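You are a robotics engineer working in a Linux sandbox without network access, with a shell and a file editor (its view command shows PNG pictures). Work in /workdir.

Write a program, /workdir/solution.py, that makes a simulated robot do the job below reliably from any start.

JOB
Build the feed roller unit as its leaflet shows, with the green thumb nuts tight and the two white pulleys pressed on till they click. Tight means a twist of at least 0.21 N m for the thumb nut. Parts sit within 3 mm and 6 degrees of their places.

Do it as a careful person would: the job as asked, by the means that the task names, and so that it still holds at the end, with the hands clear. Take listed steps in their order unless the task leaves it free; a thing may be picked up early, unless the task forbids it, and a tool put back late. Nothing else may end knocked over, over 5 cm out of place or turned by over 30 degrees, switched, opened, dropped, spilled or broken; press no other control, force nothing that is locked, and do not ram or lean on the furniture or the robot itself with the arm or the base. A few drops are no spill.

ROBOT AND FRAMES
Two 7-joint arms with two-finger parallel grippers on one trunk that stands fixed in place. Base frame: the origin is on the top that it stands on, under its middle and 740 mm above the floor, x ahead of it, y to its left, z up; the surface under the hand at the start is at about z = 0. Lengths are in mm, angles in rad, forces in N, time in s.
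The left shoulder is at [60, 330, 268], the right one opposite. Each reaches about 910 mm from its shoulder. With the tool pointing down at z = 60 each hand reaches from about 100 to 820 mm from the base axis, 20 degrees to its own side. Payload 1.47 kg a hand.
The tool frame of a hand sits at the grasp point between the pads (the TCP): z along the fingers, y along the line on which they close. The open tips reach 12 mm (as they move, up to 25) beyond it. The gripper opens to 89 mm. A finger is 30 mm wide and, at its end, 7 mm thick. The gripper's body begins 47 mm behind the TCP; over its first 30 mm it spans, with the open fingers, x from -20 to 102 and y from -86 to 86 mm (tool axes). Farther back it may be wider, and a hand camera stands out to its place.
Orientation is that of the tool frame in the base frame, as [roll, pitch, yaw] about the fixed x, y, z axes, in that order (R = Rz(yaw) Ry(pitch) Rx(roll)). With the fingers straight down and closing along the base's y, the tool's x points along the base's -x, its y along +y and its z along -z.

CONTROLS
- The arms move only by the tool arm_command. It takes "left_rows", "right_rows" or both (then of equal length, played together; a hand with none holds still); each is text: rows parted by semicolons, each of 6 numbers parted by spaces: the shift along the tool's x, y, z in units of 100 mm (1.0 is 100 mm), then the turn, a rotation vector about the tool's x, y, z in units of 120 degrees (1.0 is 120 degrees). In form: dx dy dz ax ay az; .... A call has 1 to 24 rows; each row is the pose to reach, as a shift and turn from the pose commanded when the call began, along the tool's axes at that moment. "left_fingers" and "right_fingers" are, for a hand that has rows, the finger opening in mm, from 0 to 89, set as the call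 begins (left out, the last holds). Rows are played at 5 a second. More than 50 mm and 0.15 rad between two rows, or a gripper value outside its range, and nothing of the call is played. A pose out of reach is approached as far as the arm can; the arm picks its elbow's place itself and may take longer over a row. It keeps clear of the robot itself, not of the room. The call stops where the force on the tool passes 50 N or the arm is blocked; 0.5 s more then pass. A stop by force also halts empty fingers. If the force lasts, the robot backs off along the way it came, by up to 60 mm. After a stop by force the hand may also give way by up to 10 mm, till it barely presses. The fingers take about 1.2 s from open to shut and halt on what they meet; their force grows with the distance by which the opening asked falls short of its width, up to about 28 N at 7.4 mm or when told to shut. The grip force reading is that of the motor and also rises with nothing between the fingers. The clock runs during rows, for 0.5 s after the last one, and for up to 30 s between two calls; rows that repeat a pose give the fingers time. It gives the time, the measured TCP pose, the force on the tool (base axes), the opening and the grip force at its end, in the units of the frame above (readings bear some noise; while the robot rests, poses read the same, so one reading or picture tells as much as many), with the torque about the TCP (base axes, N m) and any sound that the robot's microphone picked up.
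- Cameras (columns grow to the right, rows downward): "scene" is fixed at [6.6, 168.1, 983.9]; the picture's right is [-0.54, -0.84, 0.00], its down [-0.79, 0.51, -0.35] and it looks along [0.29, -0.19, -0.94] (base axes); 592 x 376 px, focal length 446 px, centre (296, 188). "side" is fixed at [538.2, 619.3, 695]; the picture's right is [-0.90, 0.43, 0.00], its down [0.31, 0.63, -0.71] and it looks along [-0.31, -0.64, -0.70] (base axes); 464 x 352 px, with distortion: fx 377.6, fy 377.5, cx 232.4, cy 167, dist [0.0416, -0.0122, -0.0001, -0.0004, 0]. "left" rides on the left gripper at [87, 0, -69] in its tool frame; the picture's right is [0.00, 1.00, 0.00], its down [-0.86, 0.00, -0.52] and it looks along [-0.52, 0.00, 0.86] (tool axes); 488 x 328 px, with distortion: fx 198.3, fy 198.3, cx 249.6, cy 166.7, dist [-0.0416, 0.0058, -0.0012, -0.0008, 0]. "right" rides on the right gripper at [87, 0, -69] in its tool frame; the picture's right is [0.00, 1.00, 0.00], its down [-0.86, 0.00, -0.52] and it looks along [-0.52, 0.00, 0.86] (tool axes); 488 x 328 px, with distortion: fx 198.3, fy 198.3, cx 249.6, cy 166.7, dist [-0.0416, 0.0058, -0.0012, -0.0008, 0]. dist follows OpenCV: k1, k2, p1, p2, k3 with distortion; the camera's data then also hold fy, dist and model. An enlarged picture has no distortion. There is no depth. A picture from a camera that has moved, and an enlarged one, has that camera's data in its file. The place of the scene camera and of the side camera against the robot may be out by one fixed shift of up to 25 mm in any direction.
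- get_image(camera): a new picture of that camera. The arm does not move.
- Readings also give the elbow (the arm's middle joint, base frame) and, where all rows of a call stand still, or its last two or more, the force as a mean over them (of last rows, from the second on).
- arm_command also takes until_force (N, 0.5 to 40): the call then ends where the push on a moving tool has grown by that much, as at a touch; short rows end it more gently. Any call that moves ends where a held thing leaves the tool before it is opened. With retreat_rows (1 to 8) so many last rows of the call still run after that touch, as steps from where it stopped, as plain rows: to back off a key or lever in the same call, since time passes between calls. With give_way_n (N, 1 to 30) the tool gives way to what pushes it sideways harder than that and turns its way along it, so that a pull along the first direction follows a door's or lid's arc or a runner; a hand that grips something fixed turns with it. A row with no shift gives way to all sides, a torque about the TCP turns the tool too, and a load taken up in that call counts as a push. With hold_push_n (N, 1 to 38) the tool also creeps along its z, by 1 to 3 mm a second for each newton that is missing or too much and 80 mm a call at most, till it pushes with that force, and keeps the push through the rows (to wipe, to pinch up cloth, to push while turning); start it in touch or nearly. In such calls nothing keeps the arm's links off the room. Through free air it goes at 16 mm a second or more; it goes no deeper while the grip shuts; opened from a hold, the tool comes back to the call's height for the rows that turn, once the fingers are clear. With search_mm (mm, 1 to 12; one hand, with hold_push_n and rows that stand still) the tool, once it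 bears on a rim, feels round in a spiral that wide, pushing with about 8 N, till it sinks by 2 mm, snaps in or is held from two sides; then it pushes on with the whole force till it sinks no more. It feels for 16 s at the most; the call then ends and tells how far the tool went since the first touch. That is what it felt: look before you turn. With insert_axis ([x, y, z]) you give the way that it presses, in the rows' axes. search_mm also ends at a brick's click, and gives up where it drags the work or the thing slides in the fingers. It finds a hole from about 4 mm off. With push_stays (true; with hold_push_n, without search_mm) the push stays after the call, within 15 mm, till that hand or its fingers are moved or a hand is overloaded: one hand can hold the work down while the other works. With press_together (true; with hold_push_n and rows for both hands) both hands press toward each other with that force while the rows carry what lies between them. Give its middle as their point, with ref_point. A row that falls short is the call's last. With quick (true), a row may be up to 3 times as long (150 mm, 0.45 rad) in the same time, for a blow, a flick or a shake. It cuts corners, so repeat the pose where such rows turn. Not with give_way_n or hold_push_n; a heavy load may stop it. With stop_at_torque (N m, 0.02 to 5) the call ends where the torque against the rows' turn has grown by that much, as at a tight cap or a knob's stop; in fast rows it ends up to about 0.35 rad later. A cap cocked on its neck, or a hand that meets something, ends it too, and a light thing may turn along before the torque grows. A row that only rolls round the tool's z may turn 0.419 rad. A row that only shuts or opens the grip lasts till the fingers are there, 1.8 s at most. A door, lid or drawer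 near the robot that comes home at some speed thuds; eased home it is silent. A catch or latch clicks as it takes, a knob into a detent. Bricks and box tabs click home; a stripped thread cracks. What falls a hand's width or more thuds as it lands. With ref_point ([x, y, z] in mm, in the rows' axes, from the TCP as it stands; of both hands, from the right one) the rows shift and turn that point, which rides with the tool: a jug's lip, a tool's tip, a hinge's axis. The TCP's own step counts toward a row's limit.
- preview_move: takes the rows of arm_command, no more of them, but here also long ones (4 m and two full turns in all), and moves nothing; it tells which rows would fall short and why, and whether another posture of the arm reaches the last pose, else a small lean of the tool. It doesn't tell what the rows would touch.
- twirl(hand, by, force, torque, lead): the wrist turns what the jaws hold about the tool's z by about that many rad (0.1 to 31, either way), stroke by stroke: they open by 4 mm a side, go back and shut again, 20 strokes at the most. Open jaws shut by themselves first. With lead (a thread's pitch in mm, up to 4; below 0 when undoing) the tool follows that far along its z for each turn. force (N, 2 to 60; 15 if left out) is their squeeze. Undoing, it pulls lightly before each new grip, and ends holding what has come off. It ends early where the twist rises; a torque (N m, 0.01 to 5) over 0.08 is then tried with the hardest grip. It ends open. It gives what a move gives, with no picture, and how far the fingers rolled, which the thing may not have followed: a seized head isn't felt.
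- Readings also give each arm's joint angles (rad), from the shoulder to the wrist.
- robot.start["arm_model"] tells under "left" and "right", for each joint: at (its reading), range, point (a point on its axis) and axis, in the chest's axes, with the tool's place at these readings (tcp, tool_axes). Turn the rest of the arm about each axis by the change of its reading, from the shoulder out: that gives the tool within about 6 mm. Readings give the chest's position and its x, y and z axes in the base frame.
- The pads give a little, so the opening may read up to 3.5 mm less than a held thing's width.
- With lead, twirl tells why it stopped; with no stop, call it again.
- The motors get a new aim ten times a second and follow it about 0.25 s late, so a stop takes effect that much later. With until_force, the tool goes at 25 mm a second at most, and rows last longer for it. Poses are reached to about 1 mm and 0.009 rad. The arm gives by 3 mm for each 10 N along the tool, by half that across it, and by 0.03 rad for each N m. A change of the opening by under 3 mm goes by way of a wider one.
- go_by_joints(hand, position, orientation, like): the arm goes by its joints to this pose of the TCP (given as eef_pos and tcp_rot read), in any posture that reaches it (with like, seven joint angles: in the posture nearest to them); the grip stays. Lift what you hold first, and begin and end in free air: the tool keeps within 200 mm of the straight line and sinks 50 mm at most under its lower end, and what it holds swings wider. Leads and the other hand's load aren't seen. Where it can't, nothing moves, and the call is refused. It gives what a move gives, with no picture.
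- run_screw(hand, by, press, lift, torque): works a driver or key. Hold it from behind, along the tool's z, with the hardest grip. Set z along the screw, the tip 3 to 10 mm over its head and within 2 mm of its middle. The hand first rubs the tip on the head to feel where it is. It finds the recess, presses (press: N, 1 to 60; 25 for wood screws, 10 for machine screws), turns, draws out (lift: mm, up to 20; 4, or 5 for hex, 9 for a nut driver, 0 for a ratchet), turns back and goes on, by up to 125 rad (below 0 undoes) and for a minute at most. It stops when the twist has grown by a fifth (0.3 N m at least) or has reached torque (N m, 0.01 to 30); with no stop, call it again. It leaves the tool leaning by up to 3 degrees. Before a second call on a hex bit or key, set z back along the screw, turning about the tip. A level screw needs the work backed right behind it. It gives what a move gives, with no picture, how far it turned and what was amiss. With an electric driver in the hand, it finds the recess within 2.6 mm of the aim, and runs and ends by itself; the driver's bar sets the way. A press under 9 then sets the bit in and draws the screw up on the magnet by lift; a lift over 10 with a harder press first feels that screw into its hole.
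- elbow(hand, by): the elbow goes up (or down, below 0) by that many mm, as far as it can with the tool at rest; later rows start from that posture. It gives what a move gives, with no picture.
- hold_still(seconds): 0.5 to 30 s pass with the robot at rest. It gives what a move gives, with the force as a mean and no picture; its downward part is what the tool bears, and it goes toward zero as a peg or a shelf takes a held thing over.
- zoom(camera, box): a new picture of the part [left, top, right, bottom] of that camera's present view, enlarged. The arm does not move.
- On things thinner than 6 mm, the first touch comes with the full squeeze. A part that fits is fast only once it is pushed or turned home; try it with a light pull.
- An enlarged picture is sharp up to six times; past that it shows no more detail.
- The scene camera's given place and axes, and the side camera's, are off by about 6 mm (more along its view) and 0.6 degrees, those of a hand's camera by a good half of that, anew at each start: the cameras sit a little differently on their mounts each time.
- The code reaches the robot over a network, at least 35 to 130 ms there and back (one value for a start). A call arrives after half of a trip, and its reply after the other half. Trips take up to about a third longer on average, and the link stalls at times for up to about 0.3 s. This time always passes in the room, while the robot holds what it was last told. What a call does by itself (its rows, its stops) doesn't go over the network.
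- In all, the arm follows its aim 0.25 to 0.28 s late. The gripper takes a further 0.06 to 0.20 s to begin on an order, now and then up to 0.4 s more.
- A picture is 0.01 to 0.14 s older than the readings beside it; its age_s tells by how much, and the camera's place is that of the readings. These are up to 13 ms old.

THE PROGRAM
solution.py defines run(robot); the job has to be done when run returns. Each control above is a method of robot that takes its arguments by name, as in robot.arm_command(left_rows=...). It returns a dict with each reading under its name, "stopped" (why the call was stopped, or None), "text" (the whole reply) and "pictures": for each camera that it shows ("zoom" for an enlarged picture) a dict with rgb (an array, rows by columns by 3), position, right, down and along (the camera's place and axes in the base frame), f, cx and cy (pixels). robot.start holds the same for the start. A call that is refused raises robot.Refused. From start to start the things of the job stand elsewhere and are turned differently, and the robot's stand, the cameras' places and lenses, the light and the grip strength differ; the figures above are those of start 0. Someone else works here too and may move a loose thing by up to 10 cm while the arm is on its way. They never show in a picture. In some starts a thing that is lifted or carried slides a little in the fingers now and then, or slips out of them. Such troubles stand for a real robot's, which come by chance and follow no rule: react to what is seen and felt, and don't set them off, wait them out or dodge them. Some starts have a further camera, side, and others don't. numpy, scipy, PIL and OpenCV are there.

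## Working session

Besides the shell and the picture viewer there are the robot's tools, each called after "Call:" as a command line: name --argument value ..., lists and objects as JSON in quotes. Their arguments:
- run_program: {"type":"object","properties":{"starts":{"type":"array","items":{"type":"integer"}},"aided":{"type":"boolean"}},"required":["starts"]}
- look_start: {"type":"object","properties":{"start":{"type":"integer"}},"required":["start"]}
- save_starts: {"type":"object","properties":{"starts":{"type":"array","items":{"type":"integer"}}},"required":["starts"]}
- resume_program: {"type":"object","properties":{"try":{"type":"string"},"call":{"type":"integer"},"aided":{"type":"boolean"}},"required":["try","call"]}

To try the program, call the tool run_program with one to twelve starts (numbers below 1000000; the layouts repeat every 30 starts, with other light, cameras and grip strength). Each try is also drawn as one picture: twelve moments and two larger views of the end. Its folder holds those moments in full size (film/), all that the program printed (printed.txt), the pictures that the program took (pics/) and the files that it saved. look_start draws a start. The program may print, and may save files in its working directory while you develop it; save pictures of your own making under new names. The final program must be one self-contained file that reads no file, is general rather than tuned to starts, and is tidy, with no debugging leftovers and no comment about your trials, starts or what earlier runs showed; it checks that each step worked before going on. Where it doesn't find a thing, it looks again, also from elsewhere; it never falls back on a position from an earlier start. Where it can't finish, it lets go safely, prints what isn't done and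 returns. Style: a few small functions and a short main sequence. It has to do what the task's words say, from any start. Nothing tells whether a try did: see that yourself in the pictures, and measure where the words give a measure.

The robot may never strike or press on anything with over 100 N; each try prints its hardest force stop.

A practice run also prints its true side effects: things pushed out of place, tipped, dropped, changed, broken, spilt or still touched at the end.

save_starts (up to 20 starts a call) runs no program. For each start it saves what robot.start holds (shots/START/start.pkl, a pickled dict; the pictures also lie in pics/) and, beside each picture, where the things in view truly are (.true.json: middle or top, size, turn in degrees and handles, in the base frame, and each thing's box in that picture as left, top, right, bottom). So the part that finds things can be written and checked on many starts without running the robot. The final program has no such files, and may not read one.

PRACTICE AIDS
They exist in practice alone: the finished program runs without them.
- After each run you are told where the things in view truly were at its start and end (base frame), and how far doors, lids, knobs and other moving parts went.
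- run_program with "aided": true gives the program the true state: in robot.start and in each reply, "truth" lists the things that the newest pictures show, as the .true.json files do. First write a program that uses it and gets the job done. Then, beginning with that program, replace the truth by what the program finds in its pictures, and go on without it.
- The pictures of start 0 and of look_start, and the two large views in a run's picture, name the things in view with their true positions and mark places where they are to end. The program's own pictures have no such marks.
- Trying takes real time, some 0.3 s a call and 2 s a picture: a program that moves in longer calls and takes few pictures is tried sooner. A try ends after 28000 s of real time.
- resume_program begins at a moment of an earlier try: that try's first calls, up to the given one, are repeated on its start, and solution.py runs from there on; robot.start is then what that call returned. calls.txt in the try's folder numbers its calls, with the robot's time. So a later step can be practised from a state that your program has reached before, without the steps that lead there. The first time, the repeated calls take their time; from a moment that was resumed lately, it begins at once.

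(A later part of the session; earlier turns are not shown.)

```bash
cd /workdir; cat src/60_work* src/70_main* dev/harness.py dev/x_on.py dev/sum.sh dev/load.py
```

```text
# ---------------------------------------------------------------- handling

class Fitter:
    """Takes parts from the bench and fits them to the unit."""

    def __init__(self, bench):
        self.bench, self.failed, self.origin = bench, [], None

    def grips(self, part, pitches):
        """The ways to take the part, with those like any that failed before marked down."""
        def marked(grip):
            turns = [np.linalg.norm(turn_between(tool.R, grip.tool.R)) for arm, tool in self.failed
                     if arm is grip.arm and apart(tool.p, grip.tool.p) < 40]
            doubt = sum(1 + 4 * np.exp(-(turn / 0.5) ** 2) for turn in turns)
            return grip._replace(cost=grip.cost + doubt + 0.5 * (grip.arm is not self.bench.active))

        options = grips(part, self.bench.ready_arms(), self.bench.blocks(part), pitches)
        return sorted(map(marked, options), key=lambda grip: grip.cost)

    def direct_grip(self, part, step, x, pitches):
        """The best grip with which the part can go straight to its seat, if there is one."""
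        shape, options, found = part.shape, [], {}
        rise = part.pose.axis[2]
        if (abs(rise) if shape.reversible else rise) < 0.995 and not (shape.long or shape is TOP):
            return None
        for grip in self.grips(part, pitches):
            key = (grip.arm, *grip.held.p, grip.pitch)
            if key not in found and len(found) < 12:
                ways = deliveries(shape, grip.held, seat_on(grip.arm.base, step, x), self.bench.blocks(part), 60)
                found[key] = easiest(grip.arm, ways)
                options += [grip._replace(cost=grip.cost + cost) for cost, _ in found[key][:1]]
        return min(options, key=lambda grip: grip.cost, default=None)

    def free_spots(self, part):
        """Level, roomy places on the bench within easy reach, the best first."""
        spots = self.bench.base.p * Y + grid(np.arange(140.0, 480, 20), np.arange(-320.0, 321, 20), [0.0])
        level, room = np.zeros(len(spots)), np.full(len(spots), 70.0)
        for block in self.bench.blocks(part):
            beside = block.offsets(spots)[0]
            if block.top < PAD.length + 1:
                inner = block._replace(half=np.subtract(block.half, 30)).offsets(spots)[0] <= 0
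                level, beside = np.where(inner, block.top, level), np.where(inner, 70, 2 * beside)
            room = np.minimum(room, beside - min(block.top + 100 * block.slope, 150) / 4)
        reach = np.min([np.abs(apart(spots, arm.shoulder) - 400) for arm in self.bench.ready_arms()], axis=0)
        cost = (70 - room) / 10 + reach / 150 + apart(spots, self.bench.base.p) / 400
        fits = [Fit(part.shape, Pose(spot + Z * z, np.eye(3)), -c) for spot, z, c, r in zip(spots, level, cost, room) if r > 25]
        return [fit.pose.p for fit in distinct(fits, 70)]

    def neighbours(self, part, within):
        """The other small loose parts that come so near to the part, the nearest first."""
        gaps = [(part.shape.block(part.pose).offsets(other.pose.p)[0] - other.shape.width / 2, other)
                for other in without(self.bench.loose, part) if other.shape not in (TOP, SHAFT)]
        return [other for gap, other in sorted(gaps, key=lambda pair: pair[0]) if gap < within]

    def make_way(self, part):
        """Moves the part, or else one that is in its way, to where it is easy to take."""
        if not any(self.restage(other) for other in [part] * (part.shape not in (TOP, SHAFT)) + self.neighbours(part, 40)):
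            raise Trouble(f"there is no way to take the {part.shape.name}")

    def restage(self, part):
        """Stands the part on a free spot, or turns it part of the way up; tells whether there was a way."""
        shape, spots, options = part.shape, self.free_spots(part), []
        for tilt, pitches in ((0, range(-60, 61, 10)), (90, [p for p in range(-165, 181, 15) if abs(p) > 90])):
            found = set()
            for grip in self.grips(part, pitches):
                key = (grip.arm, *grip.held.p, grip.pitch)
                if key in found or len(found) > 8:
                    continue
                found.add(key)
                R = spin(Y * tilt * DEG * np.sign(grip.pitch))
                near = [spot for spot in spots if 260 < apart(spot, grip.arm.shoulder) < 620]
                for rank, spot in enumerate(near[:2]):
                    seat = Pose(spot + Z * shape.depth(R), R)
                    ways = easiest(grip.arm, deliveries(shape, grip.held, seat, self.bench.blocks(part), 7))
                    options += [(grip.cost + cost + rank / 2, grip, seat) for cost, _ in ways[:1]]
            if options:
                break
        else:
            return False
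        _, grip, seat = min(options, key=lambda option: option[0])
        self.take(part, grip)
        tool, drop = self.bring(grip.arm, seat, 30, 7)
        grip.arm.move(tool.moved(Z * (drop - 2)), 3, until_force=3)
        self.let_go(grip.arm)
        self.bench.follow([Fit(shape, seat, 1.0)])
        self.bench.search(seat.p)
        return True

    def clasp(self, part, grip):
        """Looks at the part once more from just above, and shuts the fingers on it."""
        arm, shape, tool = grip.arm, part.shape, grip.tool
        up = unit(Z - tool.R[2, 1] * tool.R[:, 1])
        self.failed.append((arm, tool))
        if not self.bench.travel(arm, tool.moved(up * (85 if shape is SHAFT else 50))):
            raise Trouble(f"the {arm.side} arm cannot get over the {shape.name}")
        arm.grip(shape.width + SPARE)
        view = arm.look(part.pose.p, size_of(shape))
        seen = scan([view], shape, [part.pose], grid(spread(4, 0.5), spread(4, 0.5), [0.0]))[0].pose
        seen = refine([view], shape, seen, (2, 2, 0, 0, 0, 0))
        self.bench.loose, self.origin = without(self.bench.loose, part), part
        if seen.score < 0.35:
            raise Trouble(f"the {shape.name} is not where it was")
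        tool = tool.moved(seen.pose.p - part.pose.p)
        if arm.move(tool.moved(up * 20), 12, until_force=6):
            arm.move(tool, 5, until_force=6)
        if np.linalg.norm(arm.pose.p - tool.p) > 3.5:
            raise Trouble(f"the fingers cannot get down to the {shape.name}")
        held = Pose(arm.pose.inverse().carry(tool.carry(grip.held.p)) * (1, 0, 1), grip.held.R)
        arm.grip(0)
        if not shape.width - 4.5 < arm.width < shape.width + 2.5:
            raise Trouble(f"the {shape.name} is not in the fingers")
        arm.load = Load(shape, held)
        self.failed.pop()

    def take(self, part, grip):
        self.clasp(part, grip)
        grip.arm.shift(Z * 25, 8)

    def in_hand(self, arm):
        """Measures where the load now sits in the fingers."""
        shape, pose, axes = arm.load.shape, arm.pose @ arm.load.held, arm.pose.R
        view = arm.look(pose.p, size_of(shape) + 10)
        fit = refine([view], shape, pose, (2, 0.5, 0, 0.003, 0.02, 0.003), axes)
        if fit.score < 0.5 or np.linalg.norm(fit.pose.p - pose.p) > 1.5:
            pivot = Pose(arm.pose.carry(Z * 20), axes)
            turned = [pivot @ Pose(0 * X, spin(Y * turn)) @ pivot.inverse() @ pose for turn in spread(0.5, 0.04)]
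            slid = scan([view], shape, turned, grid(spread(8, 0.5), [0.0], spread(10, 1.0)) @ axes.T)[:6]
            slid = best(refine([view], shape, each.pose, (2, 0.5, 2, 0.003, 0.04, 0.003), axes) for each in slid)
            fit = slid if slid.score > fit.score + 0.1 else fit
        if fit.score > 0.4:
            arm.load = Load(shape, arm.pose.inverse() @ fit.pose)

    def bring(self, arm, seat, over, most_drop):
        """Carries the load to so far over the seat; gives the tool pose that seats it and how near to that it may go."""
        shape, held = arm.load
        for _, tool in easiest(arm, deliveries(shape, held, seat, self.bench.blocks(), most_drop))[:5]:
            drop = (tool @ held).p[2] - seat.p[2]
            if self.bench.travel(arm, tool.moved(Z * (over - drop))):
                self.in_hand(arm)
                return Pose(seat.p, (tool @ held).R) @ arm.load.held.inverse(), drop
        raise Trouble(f"the {arm.side} arm cannot bring the {shape.name} to its place")

    def enter(self, arm, tool, mouth, reach):
        """Lowers the load into the mouth, so far over the tool pose, feeling for it if need be; tells whether it is in."""
        if arm.move(tool.moved(Z * (mouth + 15)), 20, until_force=8) and arm.move(tool.moved(Z * (mouth + 4)), 6, until_force=5):
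            arm.move(tool.moved(Z * (mouth - 6)), 2.5, until_force=4)
        if arm.pose.p[2] > tool.p[2] + mouth - 2.5:
            arm.feel(10, reach)
        return arm.pose.p[2] < tool.p[2] + mouth - 2.5

    def slide(self, arm, height):
        """Guides the load down its shaft or hole till the tool is at that height or it goes no farther."""
        for _ in range(4):
            before = arm.pose.p[2]
            if before < height + 2.5:
                return
            arm.shift(Z * (height - 1 - arm.aim.p[2]), 4, until_force=7, give_way_n=1.5)

    def tighten(self, arm, lowest):
        """Runs the nut down; tells whether it has come tight."""
        arm.load = None
        for _ in range(6):
            reply = arm.twirl(by=31, force=15, torque=0.3, lead=1.25)
            if reply["stopped"] or arm.pose.p[2] < lowest - 3:
                break
        return "torque asked for" in (reply["stopped"] or "")

    def press(self, arm, lowest):
        """Pushes the pulley on; tells whether it has clicked."""
        arm.shift(Z * (lowest - 12 - arm.aim.p[2]), 2, until_force=38)
        return "click" in arm.heard

    def let_go(self, arm):
        arm.load = None
        if arm.width < 60:
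            arm.grip(arm.width + SPARE + 1)
        arm.shift(Z * 30, 10)

    def drive_home(self, arm, step, x, drop):
        """Takes the engaged load to its seat, fastens it if it is to be fastened and lets go; tells whether it held."""
        lowest = seat_on(arm.base, step, x).p[2] - (arm.pose.R @ arm.load.held.p)[2]
        if step.shape in (NUT, PULLEY):
            fast = (self.tighten if step.shape is NUT else self.press)(arm, lowest)
        else:
            fast = self.slide(arm, lowest + drop) or True
        self.let_go(arm)
        return fast

    def choose(self, step, x):
        """The part and the grip for a step; None if something had to be moved first."""
        shape, options = step.shape, []
        parts = [part for part in self.bench.loose if part.shape is shape]
        if not parts:
            raise Trouble(f"no {shape.name} is to be found")
        for pitches in ([0], range(-60, 61, 15))[:1 + (shape.long or shape is TOP)]:
            options = options or [(grip.cost - part.pose.p[2] / 10, part, grip) for part in parts
                                  for grip in [self.direct_grip(part, step, x, pitches)] if grip]
        if not options or shape is TOP and self.neighbours(parts[0], 2):
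            return self.make_way(max(parts, key=lambda part: part.pose.axis[2]))
        return min(options, key=lambda option: option[0])[1:]

    def engage(self, arm, step, x):
        """Brings the load to its place and starts it there; gives how far over its seat it must be let go."""
        foot = step.middle - step.shape.length / 2
        for reach in (3, 4, 5, 3):
            tool, drop = self.bring(arm, seat_on(arm.base, step, x), UNIT_TOP + 20 - foot, 60)
            if self.enter(arm, tool, step.mouth - foot, reach):
                return drop
            self.bench.inspect(arm, step, x)
        raise Trouble(f"the {step.shape.name} does not go in")

    def fit(self, step, x):
        """One try at taking a part to its seat; tells whether it is seen to be home."""
        choice = self.choose(step, x)
        if not choice:
            return False
        self.take(*choice)
        arm = choice[1].arm
        drop = self.engage(arm, step, x)
        fast = self.drive_home(arm, step, x, drop)
        for _ in range(4):
            part = self.bench.inspect(arm, step, x)
            if not part:
                raise Trouble(f"the {step.shape.name} is not on the unit")
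            log("HEIGHT", step.shape.name, part.pose.p - seat_on(arm.base, step, x).p, fast)
            if fast and part.pose.p[2] < seat_on(arm.base, step, x).p[2] + 2:
                return True
            options = [grip for grip in self.grips(part, [0]) if grip.arm is arm]
            if options:
                self.clasp(part, options[0])
                fast = self.drive_home(arm, step, x, drop)
        raise Stuck(f"the {step.shape.name} does not go home")

    def put_back(self, arm):
        """Sets the load down where it came from."""
        seat, socket = self.origin.pose, arm.load.shape is SHAFT and self.origin.pose.axis[2] > 0.99
        tool = Pose(seat.p, seat.R) @ arm.load.held.inverse()
        if self.bench.travel(arm, tool.moved(Z * 45)):
            if socket:
                self.enter(arm, tool, 15, 4)
            arm.move(tool.moved(-Z * 2), 3, until_force=4)
            self.let_go(arm)

    def recover(self):
        """Frees the hand and looks for whatever has gone astray."""
        arm = self.bench.active
        if arm and arm.load:
            self.put_back(arm)
        elif arm and arm.pose.p[2] < 200:
            self.let_go(arm)
        self.bench.search((self.origin.pose if self.origin else self.bench.base).p)

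    def install(self, step, x):
        """Tries till the part is home."""
        for _ in range(16):
            try:
                if self.fit(step, x):
                    return self.bench.done.append((step, x))
            except Trouble as trouble:
                print(trouble)
                self.recover()
        raise Stuck(f"the {step.shape.name} could not be fitted")

def run(robot):
    bench = Bench(robot)
    for arm in bench.arms:
        bench.park(arm)
    bench.survey(0 * X)
    fitter = Fitter(bench)
    bench.search(bench.base.p)
    for step in STEPS:
        for x in step.places:
            fitter.install(step, x)
    bench.park(bench.active)

# ======================= development harness (not part of the final program)
import pickle as _pk, time as _tm, traceback as _tb
np.set_printoptions(precision=2, suppress=True, linewidth=220)
_log = None; CAP = 2600
def log(*a):
    print(*a, file=_log, flush=True)
class _Proxy:
    def __init__(s, robot):
        s._r = robot; s.start = robot.start; s.Refused = robot.Refused; s.n = 0; s.t0 = _tm.time(); s.clock = robot.start['clock']
    def __getattr__(s, name):
        f = getattr(s._r, name)
        def call(**k):
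            s.n += 1
            if _tm.time() - s.t0 > CAP: raise RuntimeError('time cap')
            a = {q: (v if not q.endswith('_rows') else '%d:%s' % (v.count(';') + 1, np.array(v.split(';')[-1].split(), float) * [100, 100, 100, 120, 120, 120])) for q, v in k.items() if q != 'like'}
            a = {q: (np.array(v) if isinstance(v, list) else round(v, 2) if isinstance(v, float) else v) for q, v in a.items()}
            head = '  #%d %s %s' % (s.n, name, ' '.join('%s=%s' % kv for kv in a.items()))
            try: r = f(**k)
            except s._r.Refused as e:
                log(head, 'REFUSED', str(e)[:200]); raise
            side = k.get('hand') or ('left' if 'left_rows' in k else 'right')
            if side + '_eef_pos' in r and name != 'preview_move':
                s.clock = r.get('clock', s.clock)
                extra = {q: v for q, v in r.items() if q not in s.start and q not in ('truth','stops so far') and 'joints allow' not in q and 'mean force' not in q}
                log(head, '->', 't%.0f' % s.clock, 'p', r[side + '_eef_pos'], 'F', r[side + '_force'], 'T', r[side + '_wrist_torque'], 'w', r[side + '_grip_width'], r[side + '_finger_force'], (r['stopped'] or '').replace('the force on the tool','F').replace(' (left hand)','').replace(' (right hand)','')[:110], extra or '')
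            elif name == 'preview_move': log(head, '->', r['text'][:200].replace('\n', ' '))
            else: log(head)
            return r
        return call
def draw(view, items, name=None):
    im = np.ascontiguousarray(cv2.resize(view.rgb, None, fx=2, fy=2, interpolation=cv2.INTER_CUBIC))
    for shape, pose in items:
        for u, v in view.project(view.trace(shape, pose)[0]):
            if abs(u) < 1e4 and abs(v) < 1e4: cv2.circle(im, (int(round((2 * u + .5) * 8)), int(round((2 * v + .5) * 8))), 10, (255, 0, 255), -1, cv2.LINE_AA, 3)
    if name: cv2.imwrite(name + '.jpg', im[..., ::-1])
    return im
def _fmt(x):
    if isinstance(x, Fit): return 'None' if x.shape is None else '%s %s t%.0f/%.0f s%.2f' % (x.shape.name.split()[-1], x.pose.p.round(1), tilt_of(x.pose.axis) / DEG, bearing(x.pose.axis) / DEG, x.score)
    if isinstance(x, Grip): return 'grip %.1f %s pitch %d tool %s tilt %.0f yaw %.0f held %s' % (x.cost, x.arm.side, x.pitch, x.tool.p.round(1), tilt_of(-x.tool.axis) / DEG, bearing(x.tool.R[:, 0]) / DEG, x.held.p.round(1))
    if isinstance(x, Pose): return '%s ax%s' % (x.p.round(1), (x.axis / DEG).round(1))
    if isinstance(x, Step): return x.shape.name
    if isinstance(x, (Round, Plate)): return x.name
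    if isinstance(x, Arm): return x.side
    if isinstance(x, (float, np.floating)): return '%.2f' % x
    if isinstance(x, list): return '[%s]' % ' | '.join(_fmt(y) for y in x[:30] if not isinstance(y, View))
    return str(x)[:60]
def _wrap(cls, name, pre=False):
    f = getattr(cls, name)
    def g(self, *a, **k):
        if pre: log('>>', name, *map(_fmt, a))
        t = _tm.process_time()
        try: r = f(self, *a, **k)
        except Trouble as e:
            log('!!', name, e); raise
        log('==', name, *([] if pre else map(_fmt, a)), '->', _fmt(r), 'cpu%.0f' % (_tm.process_time() - t), '#%d' % ROBOT.n); return r
    setattr(cls, name, g)
_refine = refine; _LAST = []
def refine(views, shape, pose, *a, **k):
    f = _refine(views, shape, pose, *a, **k); _LAST.append((views, f)); del _LAST[:-400]; return f
def _snap(cls, name, pick):
    f = getattr(cls, name)
    def g(self, *a, **k):
        del _LAST[:]
        try: return f(self, *a, **k)
        finally:
            if _LAST:
                views, fit = pick(_LAST); log('   fits', name, _fmt(fit) if name != 'in_hand' else _fmt([_LAST[0][1], fit]))
                cv2.imwrite('%04d_%s.jpg' % (ROBOT.n, name), cv2.resize(np.hstack([draw(v, [(fit.shape, fit.pose)])[:, 160:816] for v in views]), None, fx=.6, fy=.6, interpolation=cv2.INTER_AREA)[..., ::-1])
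    setattr(cls, name, g)
def _state(b):
    return dict(fixtures=[tuple(x) for x in b.fixtures], base=tuple(b.base), active=b.active and b.active.side, ndone=len(b.done), loose=[(f.shape.name, tuple(f.pose), f.score) for f in b.loose],
                arms=[(a.error, a.grey, a.base and tuple(a.base), tuple(a.mount), {k: a.lens[k] for k in ('f', 'cx', 'cy', 'dist')}) for a in b.arms], aims=[tuple(a.aim) for a in b.arms])
ORDER = [(step, x) for step in STEPS for x in step.places]
def restore(robot, st):
    robot.start = dict(robot.start); robot.start['pictures'] = {k: dict(a[4], position=[0, 0, 0], right=X, down=Y, along=Z) for k, a in zip(('left', 'right'), st['arms'])}
    b = Bench(robot); shapes = {s.name: s for s in KIT}
    for k, (arm, a) in enumerate(zip(b.arms, st['arms'])):
        arm.error, arm.grey, arm.base, arm.mount = a[0], a[1], a[2] and Pose(*a[2]), Pose(*a[3])
        if 'aims' in st and np.linalg.norm(st['aims'][k][0] - arm.pose.p) < 7: arm.aim = Pose(*st['aims'][k])
    b.fixtures = [Block(*x) for x in st['fixtures']]; b.base = Pose(*st['base']); b.active = {a.side: a for a in b.arms}.get(st['active'])
    b.loose = [Fit(shapes[n], Pose(*p), s) for n, p, s in st['loose']]; b.done = ORDER[:st['ndone'] if 'ndone' in st else len(st['fitted'])]
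    if 'fitted' in st: b.fixtures = [x for x in b.fixtures if x.top != STUD_TOP and tuple(x.half)[:2] != (90, 40)]
    return b
def _hooks():
    for n in ('clasp', 'in_hand'): _snap(Fitter, n, lambda L: max(L, key=lambda x: x[1].score))
    _snap(Bench, 'inspect', lambda L: L[-1])
    _snap(Bench, 'examine', lambda L: max([x for x in L if x[0] is L[-1][0]], key=lambda x: x[1].score))
    for n in ('examine', 'hints_in'): _wrap(Bench, n)
    for n in ('search', 'calibrate'): _wrap(Bench, n, True)
    for n in ('direct_grip', 'enter', 'tighten', 'press'): _wrap(Fitter, n)
    for n in ('clasp', 'restage', 'fit', 'put_back'): _wrap(Fitter, n, True)
    f = Fitter.fit
    def g(self, *a):
        _pk.dump(_state(self.bench), open('state%04d.pkl' % ROBOT.n, 'wb')); return f(self, *a)
    Fitter.fit = g
    h = Fitter.in_hand
    def k(self, arm):
        old = arm.load.held; h(self, arm); new = arm.load.held
        log('   held', old.p, '->', new.p - old.p, turn_between(old.R, new.R) / DEG)
    Fitter.in_hand = k
_run = run
def run(robot):
    global _log, ROBOT
    _log = open('log.txt', 'w'); ROBOT = _Proxy(robot); t = _tm.time(); _hooks()
    try:
        if '_STATE' in globals():
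            import base64; ROBOT.n = _CALL; experiment(ROBOT, restore(ROBOT, _pk.loads(base64.b64decode(_STATE))))
        else: _run(ROBOT)
    except Exception:
        log(_tb.format_exc()); print(_tb.format_exc().strip().split('\n')[-1][:200])
    print('calls', ROBOT.n, 'clock', ROBOT.clock, 'real %.0f' % (_tm.time() - t), 'cpu %.0f' % _tm.process_time())
def experiment(robot, bench):
    fitter = Fitter(bench)
    bench.search(bench.base.p)
    for step, x in ORDER[len(bench.done):]:
        fitter.install(step, x)
    bench.park(bench.active)
#!/bin/bash
# dev/sum.sh run_dir : compact account of a try
awk '/>> fit/{f=1} f' $1/log.txt | grep -E '^(>> (clasp|restage|put_back)|== (enter|tighten|press|examine)|!! fit|   (held|base|fits inspect)|HEIGHT|Traceback|[A-Za-z_.<>]*(Error|Stuck|Trouble))' | sed 's/ ax\[[^]]*\]//g; s/  */ /g; s/ cpu[0-9]*//; s/\[ /[/g; s/ \]/]/g' | cut -c1-170
import glob,pickle,time,json,re,sys
exec(''.join(open(f).read() for f in sorted(glob.glob('/workdir/src/[1-8]*.py'))))
run=None; exec(open('/workdir/dev/harness.py').read()); log=print
def pics(run):
    out={}
    for f in sorted(glob.glob(f'/workdir/runs/{run}/pics/*_zoom.json')):
        d={k:np.array(v) if isinstance(v,list) else v for k,v in json.load(open(f)).items()}
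        d['rgb']=cv2.imread(f[:-4]+'png')[...,::-1].copy(); out[int(f.split('/')[-1].split('_')[0])]=d
    return out
def sheet(ims,cols,name='a',s=.5):
    ims=[cv2.resize(i,None,fx=s,fy=s,interpolation=cv2.INTER_AREA) for i in ims]; h=max(i.shape[0] for i in ims); w=max(i.shape[1] for i in ims)
    ims=[np.pad(i,((0,h-i.shape[0]),(0,w-i.shape[1]),(0,0))) for i in ims]; ims+=[ims[0]*0]*(-len(ims)%cols)
    cv2.imwrite(f'/workdir/v/{name}.png',np.vstack([np.hstack(ims[k:k+cols]) for k in range(0,len(ims),cols)])[...,::-1])
fmt=_fmt
```

```bash
cd /workdir; cat src/30_vision* src/35_find*
```

```text
# ------------------------------------------------------------------ vision

def edge_tensor(image):
    """The colour gradient's products xx, xy and yy at each pixel."""
    image = cv2.GaussianBlur(image, (0, 0), 0.7)
    gx, gy = (cv2.Sobel(image, cv2.CV_32F, *order) / 8 for order in ((1, 0), (0, 1)))
    return np.dstack([(gx * gx).sum(2), (gx * gy).sum(2), (gy * gy).sum(2)])


def ridges(tensor):
    """A vector at each pixel: about 1 long on any clear edge, at twice the angle of its normal."""
    xx, xy, yy = np.moveaxis(tensor, 2, 0)
    return np.dstack([xx - yy, 2 * xy]) / (cv2.dilate(xx + yy, np.ones((3, 3))) + 0.05)[..., None]


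def camera_pose(picture):
    return Pose(np.array(picture["position"]), np.array([picture[name] for name in ("right", "down", "along")]).T)


class View:
    """An enlarged picture with its camera's place and the edges that it shows."""

    def __init__(self, picture, distance, error, grey):
        self.rgb, self.f, self.grey = picture["rgb"], picture["f"], grey
        self.centre = np.array([picture["cx"], picture["cy"]]) - 0.5
        self.told = camera_pose(picture)
        self.correct(error)
        image = np.sqrt(self.rgb.astype(np.float32))
        self.tensor = edge_tensor(image)
        self.scale = min(1.0, distance / self.f / 0.7)
        self.field = ridges(edge_tensor(cv2.resize(image, None, fx=self.scale, fy=self.scale,
                                                   interpolation=cv2.INTER_AREA)))

    def correct(self, error):
        self.eye, self.axes = self.told @ Pose(error[:3], spin(error[3:]))

    def project(self, points):
        local = (points - self.eye) @ self.axes
        return self.centre + self.f * local[..., :2] / local[..., 2:]

    def on_plane(self, pixels, height):
        pixels = np.asarray(pixels, float)
        rays = np.insert((pixels - self.centre) / self.f, 2, 1.0, axis=-1) @ self.axes.T
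        return self.eye + rays * (height - self.eye[2]) / rays[..., 2:]

    def shows(self, points, margin=2):
        pixels = self.project(points)
        return ((pixels > margin) & (pixels < np.array(self.rgb.shape[1::-1]) - 1 - margin)).all(-1)

    def sample(self, image, points):
        pixels = self.project(points).astype(np.float32)
        return cv2.remap(image, pixels[..., 0], pixels[..., 1], cv2.INTER_CUBIC)

    def trace(self, shape, pose):
        """A shape's visible edge points, the way across each in space, and its normal in the picture."""
        points, tangents = shape.outline(pose.R.T @ (self.eye - pose.p))
        points, tangents = pose.carry(points), tangents @ pose.R.T
        along = unit(self.project(points + 0.1 * tangents) - self.project(points))
        return points, unit(np.cross(points - self.eye, tangents)), along[:, 1] - 1j * along[:, 0]

    def agreement(self, shape, pose, shifts):
        """For each shift of the shape, how much of its outline lies on edges (0 to 1)."""
        points, _, normal = self.trace(shape, pose)
        pixels = ((self.project(points) + 0.5) * self.scale).astype(int)
        steps = np.rint((self.project(pose.p + shifts) - self.project(pose.p)) * self.scale).astype(int)
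        inner, outer = pixels - pixels.min(0), steps - steps.min(0)
        size = inner.max(0) + outer.max(0) + 1
        if size.max() > 1500:
            return np.zeros(len(shifts))
        template = np.zeros((inner[:, 1].max() + 1, inner[:, 0].max() + 1, 2), np.float32)
        np.add.at(template, (inner[:, 1], inner[:, 0]), np.c_[(normal ** 2).real, (normal ** 2).imag] / len(points))
        window = cv2.warpAffine(self.field, np.c_[np.eye(2), -pixels.min(0) - steps.min(0)], size.tolist(),
                                flags=cv2.INTER_NEAREST)
        return cv2.matchTemplate(window, template, cv2.TM_CCORR)[outer[:, 1], outer[:, 0]]

    def nearest_edges(self, shape, pose, reach):
        """Outline points, the way across each, how far along it the picture's edge lies, and a weight."""
        points, across, normal = self.trace(shape, pose)
        offsets = np.linspace(-reach, reach, 25)
        tensor = self.sample(self.tensor, points[:, None] + offsets[:, None] * across[:, None])
        weights = np.c_[normal.real ** 2, 2 * normal.real * normal.imag, normal.imag ** 2]
        strength = np.sqrt(np.einsum("pok,pk->po", tensor, weights).clip(0))
        peaks = np.zeros_like(strength)
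        peaks[:, 1:-1] = strength[:, 1:-1] * (strength[:, 1:-1] >= np.maximum(strength[:, :-2], strength[:, 2:]))
        best = (np.sqrt(peaks) * np.exp(-(offsets / reach) ** 2)).argmax(1)
        weight = np.minimum(peaks[np.arange(len(points)), best] / 0.25, 1) * self.shows(points)
        return points, across, offsets[best], weight

    def colour(self, points):
        """The colour at a grid of points, balanced so that the bench is grey and glare white."""
        return np.clip(self.sample(self.rgb, points) / self.grey, 0, 255 / self.grey.max())

    def tint(self, points):
        red, green, blue = np.moveaxis(np.log(self.colour(points) + 4), -1, 0)
        return np.stack([red - green, green - blue, (red + green + blue) / 3], -1)

    def likeness(self, shape, pose):
        """How well the colours at that pose suit the part (0 to 1)."""
        if isinstance(shape, Plate):
            face = grid(spread(shape.size[0] / 2, 9), spread(shape.size[1] / 2, 9), [shape.length / 2])
            return min(1.0, 2 * suits(self.tint(pose.carry(face)[None]), shape).mean())
        tint = self.tint(pose.carry(shape.skin)[None])[0]
        around = np.median(self.tint(circle(shape.radius + 9, pose.p, 24)[None, :, :3])[0, :, 2])
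        low, high = SHADES.get(shape, (-9, 9))
        return min(1.0, 2 * np.mean(suits(tint, shape) & (low < tint[:, 2] - around) & (tint[:, 2] - around < high)))


def suits(tint, shape):
    low, high = TINTS[shape]
    return ((tint[..., :2] > low) & (tint[..., :2] < high)).all(-1)


def bench_colour(views):
    """The prevailing colour in a camera's pictures."""
    pixels = np.vstack([view.rgb[::8, ::8].reshape(-1, 3) for view in views]) + 4.0
    return np.median(pixels / pixels[:, 1:2], axis=0)


Fit = namedtuple("Fit", "shape pose score")


def scan(views, shape, poses, shifts):
    """Each pose at its best shift, the best first."""
    fits = []
    for pose in poses:
        scores = np.mean([view.agreement(shape, pose, shifts) for view in views], axis=0)
        fits.append(Fit(shape, pose.moved(shifts[scores.argmax()]), scores.max()))
    return sorted(fits, key=lambda fit: -fit.score)


def refine(views, shape, pose, give, axes=np.eye(3), reaches=(2.0, 1.5, 1.0, 0.8, 0.6, 0.6)):
    """Draws the outline onto the edges; give is how far it may shift along and turn about the axes."""
    freedom, total = np.kron(np.eye(2), axes) * give, np.zeros(6)
    for reach in reaches:
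        found = [view.nearest_edges(shape, pose, reach) for view in views]
        points, across, offset, weight = (np.concatenate(column) for column in zip(*found))
        slope, step = np.c_[across, np.cross(points - pose.p, across)] @ freedom, np.zeros(6)
        for _ in range(4):
            weighted = slope.T * weight / (1 + ((offset - slope @ step) / (0.35 * reach)) ** 2)
            step = np.linalg.solve(weighted @ slope + np.eye(6), weighted @ offset - total)
        total, twist = total + step, freedom @ step
        pose = Pose(pose.p + twist[:3], spin(twist[3:]) @ pose.R)
    return Fit(shape, pose, np.mean(weight * np.exp(-((offset - slope @ step) / 0.35) ** 2)))


def resting(shape, place, support, tilts, turns):
    """Poses of a part on a support at that height, at each tilt and so many azimuths."""
    poses = []
    for tilt in tilts:
        half = shape.reversible and tilt == 90
        for k in range(1 if tilt % 180 == 0 else turns // 2 if half else turns):
            R = leaning(2 * np.pi * k / turns, tilt * DEG)
            poses.append(Pose(np.array([place[0], place[1], support + shape.depth(R)]), R))
    return poses


def calibrate(views, base):
    """The camera's error on its mount and the base plate's fit, from several views of the plate."""
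    sightings = []
    for view in views:
        rough = scan([view], BASE, [base], grid(spread(14, 1.0), spread(14, 1.0), [0.0]))[0].pose
        seen = refine([view], BASE, rough, (5, 5, 5, 0.02, 0.02, 0.05), reaches=(3, 3, 2, 1.5, 1, 1)).pose
        points, across, offset, weight = view.nearest_edges(BASE, seen, 0.8)
        pixels = view.project(points + offset[:, None] * across)
        sightings.append((seen.inverse().carry(points), pixels, unit(view.project(points + across) - pixels), weight))

    def placed(x):
        return Pose(base.p + x[6:9], spin(Z * x[9]) @ base.R)

    def misfit(x):
        gaps = [x[:6] / (30, 30, 30, 0.1, 0.1, 0.1)]
        for view, (points, pixels, normal, weight) in zip(views, sightings):
            view.correct(x[:6])
            gaps.append(((view.project(placed(x).carry(points)) - pixels) * normal).sum(1) * weight)
        return np.concatenate(gaps)

    x = np.zeros(10)
    for scale in (3.0, 0.5):
        x = least_squares(misfit, x, loss="cauchy", f_scale=scale, x_scale="jac").x
    for view in views:
        view.correct(x[:6])
    return x[:6], refine(views, BASE, placed(x), np.zeros(6), reaches=(0.8,))

# ------------------------------------------------------------ finding things

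def ground_map(height):
    """The bench as a grid of points 2 mm apart at that height; x runs down the rows."""
    x, y = np.meshgrid(np.arange(-150, 760, 2.0), np.arange(-1000, 1100, 2.0), indexing="ij")
    return np.dstack([x, y, np.full_like(x, height)])


def peaks(image, floor, size):
    """The pixels (column, row) that pass the floor and top their surroundings."""
    tops = (image > floor) & (image == cv2.dilate(image, np.ones((size, size))))
    return cv2.connectedComponentsWithStats(cv2.dilate(tops.astype(np.uint8), np.ones((5, 5))))[3][1:]


def overhead(views, height):
    """The survey pictures pieced together, as if seen from far above."""
    points = ground_map(height)
    rgb, least = np.zeros(points.shape, np.float32), np.full(points.shape[:2], 0.99)
    for view in views:
        offside = np.abs(2 * view.project(points) / view.rgb.shape[1::-1] - 1).max(-1)
        rgb[offside < least] = view.colour(points)[offside < least]
        least = np.minimum(least, offside)
    picture = dict(rgb=rgb, f=5e4, cx=0.5, cy=0.5, position=points[0, 0] + 1e5 * Z, right=Y, down=X, along=-Z)
    return View(picture, 1e5, np.zeros(6), np.ones(3))


def plates(views, shape, near=None):
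    """Where plates of that outline and colour lie, the likeliest first."""
    view, points, (length, width, _) = overhead(views, shape.length), ground_map(shape.length), shape.size
    coloured = suits(view.tint(points), shape) & (near is None or apart(points, near) < 450)
    share = cv2.GaussianBlur(coloured.astype(np.float32), (0, 0), width / 6)
    shifts, fits = grid(spread(length / 3, 2), spread(length / 3, 2), [0]), []
    for place in view.on_plane(peaks(share, 0.3, 41), shape.length):
        poses = [Pose(place * (1, 1, 0.5), spin(Z * yaw)) for yaw in np.arange(0, np.pi, 7 / length)]
        for _, pose, score in scan([view], shape, poses, shifts)[:3]:
            fits.append(Fit(shape, pose, score * view.likeness(shape, pose)))
    return [fit for fit in distinct(fits, 140) if fit.score > 0.3]


def leaflets(views):
    """The sloping leaflets as blocks, each told by the long white margin at its foot."""
    points = ground_map(0.0)
    found = np.zeros(points.shape[:2], np.uint8)
    for view in views:
        tint = view.tint(points).astype(np.float32)
        light = cv2.blur(tint[..., 2], (5, 1))
        white = view.shows(points) & (np.abs(tint[..., :2]) < 0.18).all(-1)
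        found |= white & np.roll(white, 3, 0) & (light > np.roll(light, 3, 0) + 0.22)
    found = cv2.morphologyEx(found, cv2.MORPH_OPEN, np.ones((1, 15)))
    found = cv2.morphologyEx(found, cv2.MORPH_CLOSE, np.ones((3, 25)))
    blocks = []
    _, _, boxes, middles = cv2.connectedComponentsWithStats(found)
    for (column, _, width, _, _), (_, row) in zip(boxes[1:], middles[1:]):
        foot = points[int(row), column + width // 2] - 4 * X
        if foot[0] > 300 and width > 150 and all(block.gap(foot) > 0 for block in blocks):
            blocks.append(Block(foot + 95 * X, (95, width + 2), 0.0, slope=1.45))
    return blocks


def salience(view):
    """How much each pixel stands out from nearly all that lies a small part's size away."""
    image = np.sqrt(cv2.medianBlur(view.rgb, 11).astype(np.float32))
    around = [cv2.warpAffine(image, np.c_[np.eye(2), shift], image.shape[1::-1], borderMode=cv2.BORDER_REPLICATE)
              for shift in circle(24 * view.f / view.eye[2], 0, 16)[:, :2]]
    return cv2.GaussianBlur(np.sort(np.linalg.norm(around - image, axis=-1), axis=0)[2], (0, 0), 6)


def sightings(view, shapes, area, solids):
    """The turned parts that a survey picture seems to show in the area, other than where it shows known solids."""
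    striking, fits = salience(view), []
    for pixel in peaks(striking, 1.0, 15):
        ray = view.on_plane(pixel, np.arange(6.0, 260, 4)[:, None])
        if area.offsets(ray[1])[0] > 0 or any(block.gap(ray).min() < 2 for block in solids):
            continue
        strength = min(1, cv2.getRectSubPix(striking, (1, 1), pixel).item() / 2.5)
        for shape in shapes:
            for tilts, reach in (((0,) if shape.reversible else (0, 180), 13), ((90,), 13 if shape.long else 5)):
                shifts = grid(spread(reach, 0.8), spread(reach, 0.8), [0.0])
                if suits(view.tint(ray[1] + shifts[None]), shape).mean() > 0.1:
                    poses = [pose.moved(view.on_plane(pixel, spot[2]) - spot)
                             for pose in resting(shape, (0, 0), PAD.length / 2, tilts, 60 if shape.long else 24)
                             for spot in pose.carry(Z * spread(shape.length / 2, 22)[:, None])]
                    _, pose, score = scan([view], shape, poses, shifts)[0]
                    fits.append(Fit(shape, pose, score * strength * view.likeness(shape, pose)))
    return [fit for fit in fits if fit.score > 0.15]


def settle(views, shape, pose, give):
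    """The fit nearest to a rough pose, which may turn by about give."""
    for reach in (4, 1.6):
        pose = scan(views, shape, [pose], grid(*[spread(reach, reach / 4)] * 3))[0].pose
    for _ in range(2):
        _, pose, score = refine(views, shape, pose, (2, 2, 2, give, give, give))
    sunk = max(0, shape.depth(pose.R) - pose.p[2] - 3)
    return Fit(shape, pose, score * max(view.likeness(shape, pose) for view in views) - give / 5 - sunk / 20)


def identify(views, shape, hint, toppled):
    """Fits of the part to close views of a hint: standing on either end, or else toppled."""
    shifts, fits = grid(spread(16, 0.8), spread(16, 0.8), spread(4, 1.3)), []
    if max(suits(view.tint(hint.p + shifts[None, ::7]), shape).mean() for view in views) < 0.05:
        return fits
    slants = (15, 30, 45, 65) + (() if shape.reversible else (115, 150, 165))
    kinds = [((90,), max(60, 2 * int(shape.length)), 0.1), (slants, 24, 0.15)]
    for tilts, turns, give in kinds if toppled else [((0,) if shape.reversible else (0, 180), 1, 0.01)]:
        poses = [pose for support in (1, 9, 17)[:3 - toppled] for pose in resting(shape, hint.p, support, tilts, turns)]
        fits += [settle(views, shape, fit.pose, give) for fit in scan(views, shape, poses, shifts)[:12]]
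    return fits


def identify_plate(views, shape, hint):
    shifts = grid(spread(16, 0.8), spread(16, 0.8), np.arange(-1, 12, 1.5))
    poses = [Pose(hint.p, spin(Z * turn) @ hint.R) for turn in spread(0.1, 0.015)]
    return [settle(views, shape, fit.pose, 0.05) for fit in scan(views, shape, poses, shifts)[:5]]


def best(fits):
    return max(fits, key=lambda fit: fit.score, default=Fit(None, None, 0.0))


def distinct(fits, distance=15.0):
    """The best fit at each place, the best first."""
    kept = []
    for fit in sorted(fits, key=lambda fit: -fit.score):
        if all(apart(fit.pose.p, other.pose.p) > distance for other in kept):
            kept.append(fit)
    return kept
```

```bash
cd /workdir; cat dev/x_map.py; python3 - <<'P'
import pickle
m=pickle.load(open('runs/019_start13/map.pkl','rb'))
print(len(m))
for r in m[:6]: print(r[:6]); 
print(m[0][6][:1500])
import collections,re
print(collections.Counter(re.sub(r'[\d.]+','#',str(r[5])) for r in m).most_common(20))
P
```

```text
def run(robot):
    import re
    bench = Bench(robot); bench.fixtures = []
    L, R = bench.arms
    for arm in bench.arms: bench.park(arm)
    out = []
    def line(arm, centre, th, z, pitch, roll, tag):
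        Rm = pointing_down(th * DEG, -pitch * DEG) @ spin(Z * roll * DEG)
        rs = np.arange(270, 50, -10.0)
        poses = [Pose(centre * LEVEL + r * heading(th * DEG) + Z * z, Rm) for r in rs]
        rows = [np.r_[st.p / 100, turn_between(np.eye(3), st.R) / (120 * DEG)] for st in (arm.aim.inverse() @ p for p in poses)]
        r = robot._r.preview_move(**{arm.side + '_rows': '; '.join(' '.join('%.4f' % v for v in row) for row in rows)})
        txt = r.get(arm.side + ' hand would fall short', '')
        out.append((tag, th, z, pitch, roll, txt, r['text'] if len(out) < 60 else ''))
    for tag, arm, centre, ths in (('other', L, R.shoulder, (90, 45, 0)), ('mast', L, 0 * X, (0, 60)), ('own', R, R.shoulder, (90, 0, -80))):
        if tag == 'own': bench.park(L)
        for th in ths:
            for roll in (0, 90, 160, -90):
                start = Pose(centre * LEVEL + 290 * heading(th * DEG) + Z * 330, pointing_down(th * DEG) @ spin(Z * roll * DEG))
                if tag == 'mast' and th: start = start.moved(60 * X)
                if not arm.swing(start): continue
                for z in (35, 110, 200, 300):
                    for pitch in (0, 25, 50):
                        line(arm, centre, th, z, pitch, roll, tag)
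    _pk.dump(out, open('map.pkl', 'wb'))
336
('other', 90, 35, 0, 0, 'row 1, 2, 3, 4, 5, 6, 7, 8, 9, 10, 11, 12, 13, 14, 15, 16, 17, 18, 19, 20, 21, 22 (row 1: joint 1, 7 at its end (1 is at the shoulder); short by 47.0 mm and 0.0 rad; no clear posture reaches the last pose from here)')
('other', 90, 35, 25, 0, "row 1, 2, 3, 4, 5, 20, 21, 22 (row 1: the arm would meet the robot's body; short by 38.0 mm and 0.052 rad; no clear posture reaches the last pose from here)")
('other', 90, 35, 50, 0, "row 1, 2, 3, 4, 5, 6, 7, 8, 9, 10, 11, 12, 13, 14, 15, 16, 17, 18, 19, 20, 21, 22 (row 1: the arm would meet the robot's body; short by 156.0 mm and 0.454 rad; no clear posture reaches the last pose from here)")
('other', 90, 110, 0, 0, 'row 4, 5, 6, 7, 8, 9, 10, 11, 12, 13, 14, 15, 16, 17, 18, 19, 20, 21, 22 (row 4: joint 1, 7 at its end (1 is at the shoulder); short by 8.0 mm and 0.0 rad; no clear posture reaches the last pose from here)')
('other', 90, 110, 25, 0, 'row 8, 9, 10, 11, 12, 13, 14, 15, 16, 17, 18, 19, 20, 21, 22 (row 8: joint 7 at its end (1 is at the shoulder); short by 4.0 mm and 0.0 rad; no clear posture reaches the last pose from here)')
('other', 90, 110, 50, 0, "row 1, 2, 3, 4, 5, 6, 21, 22 (row 1: the arm would meet the robot's body; short by 94.0 mm and 0.384 rad; no clear posture reaches the last pose from here)")
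left hand would fall short: row 1, 2, 3, 4, 5, 6, 7, 8, 9, 10, 11, 12, 13, 14, 15, 16, 17, 18, 19, 20, 21, 22 (row 1: joint 1, 7 at its end (1 is at the shoulder); short by 47.0 mm and 0.0 rad; no clear posture reaches the last pose from here)
[('', 53), ("row #, #, #, #, #, # (row #: the arm would meet the robot's body; short by # mm and # rad; no clear posture reaches the last pose from here)", 32), ("row #, #, #, #, #, #, #, #, #, #, #, #, #, #, #, #, #, #, #, #, #, # (row #: the arm would meet the robot's body; short by # mm and # rad; no clear posture reaches the last pose from here)", 21), ("row #, #, #, #, #, #, #, #, #, #, #, #, #, #, #, #, #, #, #, #, #, # (row #: the arm would meet the robot's body; short by # mm and # rad; another posture of the arm reaches the last pose)", 18), ("row #, #, # (row #: the arm would meet the robot's body; short by # mm and # rad; no clear posture reaches the last pose from here)", 15), ("row #, # (row #: the arm would meet the robot's body; short by # mm and # rad; no clear posture reaches the last pose from here)", 14), ("row #, #, #, #, #, #, #, #, #, # (row #: the arm would meet the robot's body; short by # mm and # rad; no clear posture reaches the last pose from here)", 13), ("row #, #, #, #, #, #, # (row #: the arm would meet the robot's body; short by # mm and # rad; no clear posture reaches the last pose from here)", 12), ("row #, #, #, #, # (row #: the arm would meet the robot's body; short by # mm and # rad; no clear posture reaches the last pose from here)", 12), ("row #, #, #, #, #, #, #, # (row #: the arm would meet the robot's body; short by # mm and # rad; no clear posture reaches the last pose from here)", 10), ('row #, #, #, #, #, #, #, #, #, # (row #: the arm would meet the other arm; short by # mm and # rad; no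 clear posture reaches the last pose from here)', 8), ("row #, #, #, # (row #: the arm would meet the robot's body; short by # mm and # rad; no clear posture reaches the last pose from here)", 7), ('row #, #, #, #, #, #, #, # (row #: the arm would meet the other arm; short by # mm and # rad; no clear posture reaches the last pose from here)', 7), ("row #, #, #, #, #, #, #, #, #, #, # (row #: the arm would meet the robot's body; short by # mm and # rad; no clear posture reaches the last pose from here)", 7), ('row #, #, #, #, #, #, #, #, # (row #: the arm would meet the other arm; short by # mm and # rad; no clear posture reaches the last pose from here)', 7), ('row #, #, #, #, #, #, #, #, #, #, # (row #: the arm would meet the other arm; short by # mm and # rad; no clear posture reaches the last pose from here)', 6), ('row #, #, #, #, #, #, #, #, #, #, #, # (row #: joint # at its end (# is at the shoulder); short by # mm and # rad; no clear posture reaches the last pose from here)', 6), ('row #, #, #, #, #, #, # (row #: joint #, # at its end (# is at the shoulder); short by # mm and # rad; no clear posture reaches the last pose from here)', 4), ('row #, #, #, #, #, # (row #: the arm would meet the other arm; short by # mm and # rad; no clear posture reaches the last pose from here)', 4), ('row #, #, #, # (row #: the arm would meet the other arm; short by # mm and # rad; no clear posture reaches the last pose from here)', 4)]
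```

```bash
cd /workdir; python3 - <<'P'
import pickle,re,collections
m=pickle.load(open('runs/019_start13/map.pkl','rb'))
T=collections.OrderedDict()
for tag,th,z,pitch,roll,txt,_ in m:
    rows=[int(x) for x in re.findall(r'\d+',txt.split('(')[0])]
    ok=[k for k in range(1,23) if k not in rows]
    why='b' if 'body' in txt else 'o' if 'other arm' in txt else 'j' if 'joint' in txt else ' '
    s=('%3d'%(280-10*max(ok)) if ok else '  -')+why
    T.setdefault((tag,th,roll),{})[(z,pitch)]=s
print(' '*22+' | '.join(' '.join('%3d/%d'%(z,p//25) for p in (0,25,50)) for z in (35,110,200,300)))
for k,v in T.items():
    print('%-22s'%str(k)+' | '.join(' '.join('%5s'%v[z,p] for p in (0,25,50)) for z in (35,110,200,300)))
P
```

```text
                       35/0  35/1  35/2 | 110/0 110/1 110/2 | 200/0 200/1 200/2 | 300/0 300/1 300/2
('other', 90, 0)         -j   90b    -b |  250j  210j   80b |  200j  130j   70b |  180j   90j   80o
('other', 90, 90)        -b    -b    -b |  160o  120b  270b |  160o  120o  100o |  140o  100o   90o
('other', 90, 160)     160b    -b    -b |  170o  120o   90b |  170o  120o   80o |  180o  130o   80o
('other', 90, -90)       -b  120b  120b |  160o  120b  110b |  160o  120b  100b |  140o  100o  270b
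('other', 45, 0)       150o   90b   90b |  150o  110o   80b |  170o  120o  100o |  170o  140o  140o
('other', 45, 90)      160b  140b  120b |  150o  120b  110b |  190o  150o  140o |  200o  170o  150o
('other', 45, 160)     170b  130b   90b |  160o  180o  130o |  230o  180o  140o |  230o  180o  140o
('other', 45, -90)     160o  140b  120b |  160o  120b  110b |  200o  160o  150o |  210o  170o  150o
('mast', 0, 0)          70b   60    60  |   60    60    60  |   60    60    60  |   60    60    60 
('mast', 0, 90)        120b  110b   80b |   90b   70b   60  |   70b   60    60  |   60    60    60 
('mast', 0, 160)       120b   70b   70b |   70b   60    60  |   60    60    60  |   60    60    60 
('mast', 0, -90)       120b  110b   80b |   90b   70b   60  |   70b   60    60  |   60    60    60 
('mast', 60, 0)          -b    -b    -b |    -b    -b    -b |    -b    -b    -b |   60    60    60 
('mast', 60, 90)       120j    -b    -b |    -b    -b    -b |   60     -b    -b |   60    60    60 
('mast', 60, 160)      110j    -b    -b |   60j    -b    -b |   60     -b    -b |   60    60    60 
('mast', 60, -90)        -b    -b    -b |    -b    -b    -b |    -b    -b    -b |   60    60    60 
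('own', 90, 0)         210b  100b    -b |  130j   90b   80b |  130b   80b   70b |   80b   80b   60 
('own', 90, 90)          -b    -b    -b |  170b  120b  270b |  160b  120b  100b |  120b  100b   60 
('own', 90, 160)       210b    -b    -b |  170b  120b   90b |  160b  120b   80b |   80b   70b   80b
('own', 90, -90)         -b  120b  110b |  170b  120b  110b |  160b  120b  110b |  120b  100b  270b
('own', 0, 0)          180j  100j   90b |  130j   90b   80b |  130b   80b   70b |   80b   80b   60 
('own', 0, 90)         180j  140b  130b |  160b  130b  120b |  160b  120b  110b |  120b  110b   60 
('own', 0, 160)        210j  130b  100b |  170j  120b   90b |  160b  120b   80b |   80b   90b   70b
('own', 0, -90)        180j  140b  130b |  170b  130b  120b |  160b  120b  110b |  120b  100b   60 
('own', -80, 0)        180j  100j   90b |  130j   90b   80b |  140b   80b   70b |   70b   80b   60 
('own', -80, 90)       180j  130b  110b |  160b  120b  110b |  160b  120b  110b |  120b  110b   60 
('own', -80, 160)      210j  120b  100b |  170j  120b   90b |  180b  120b   80b |  100b   90b   70b
('own', -80, -90)      180j  130b  110b |  160b  120b  110b |  160b  120b  110b |  120b  110b   60 
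```

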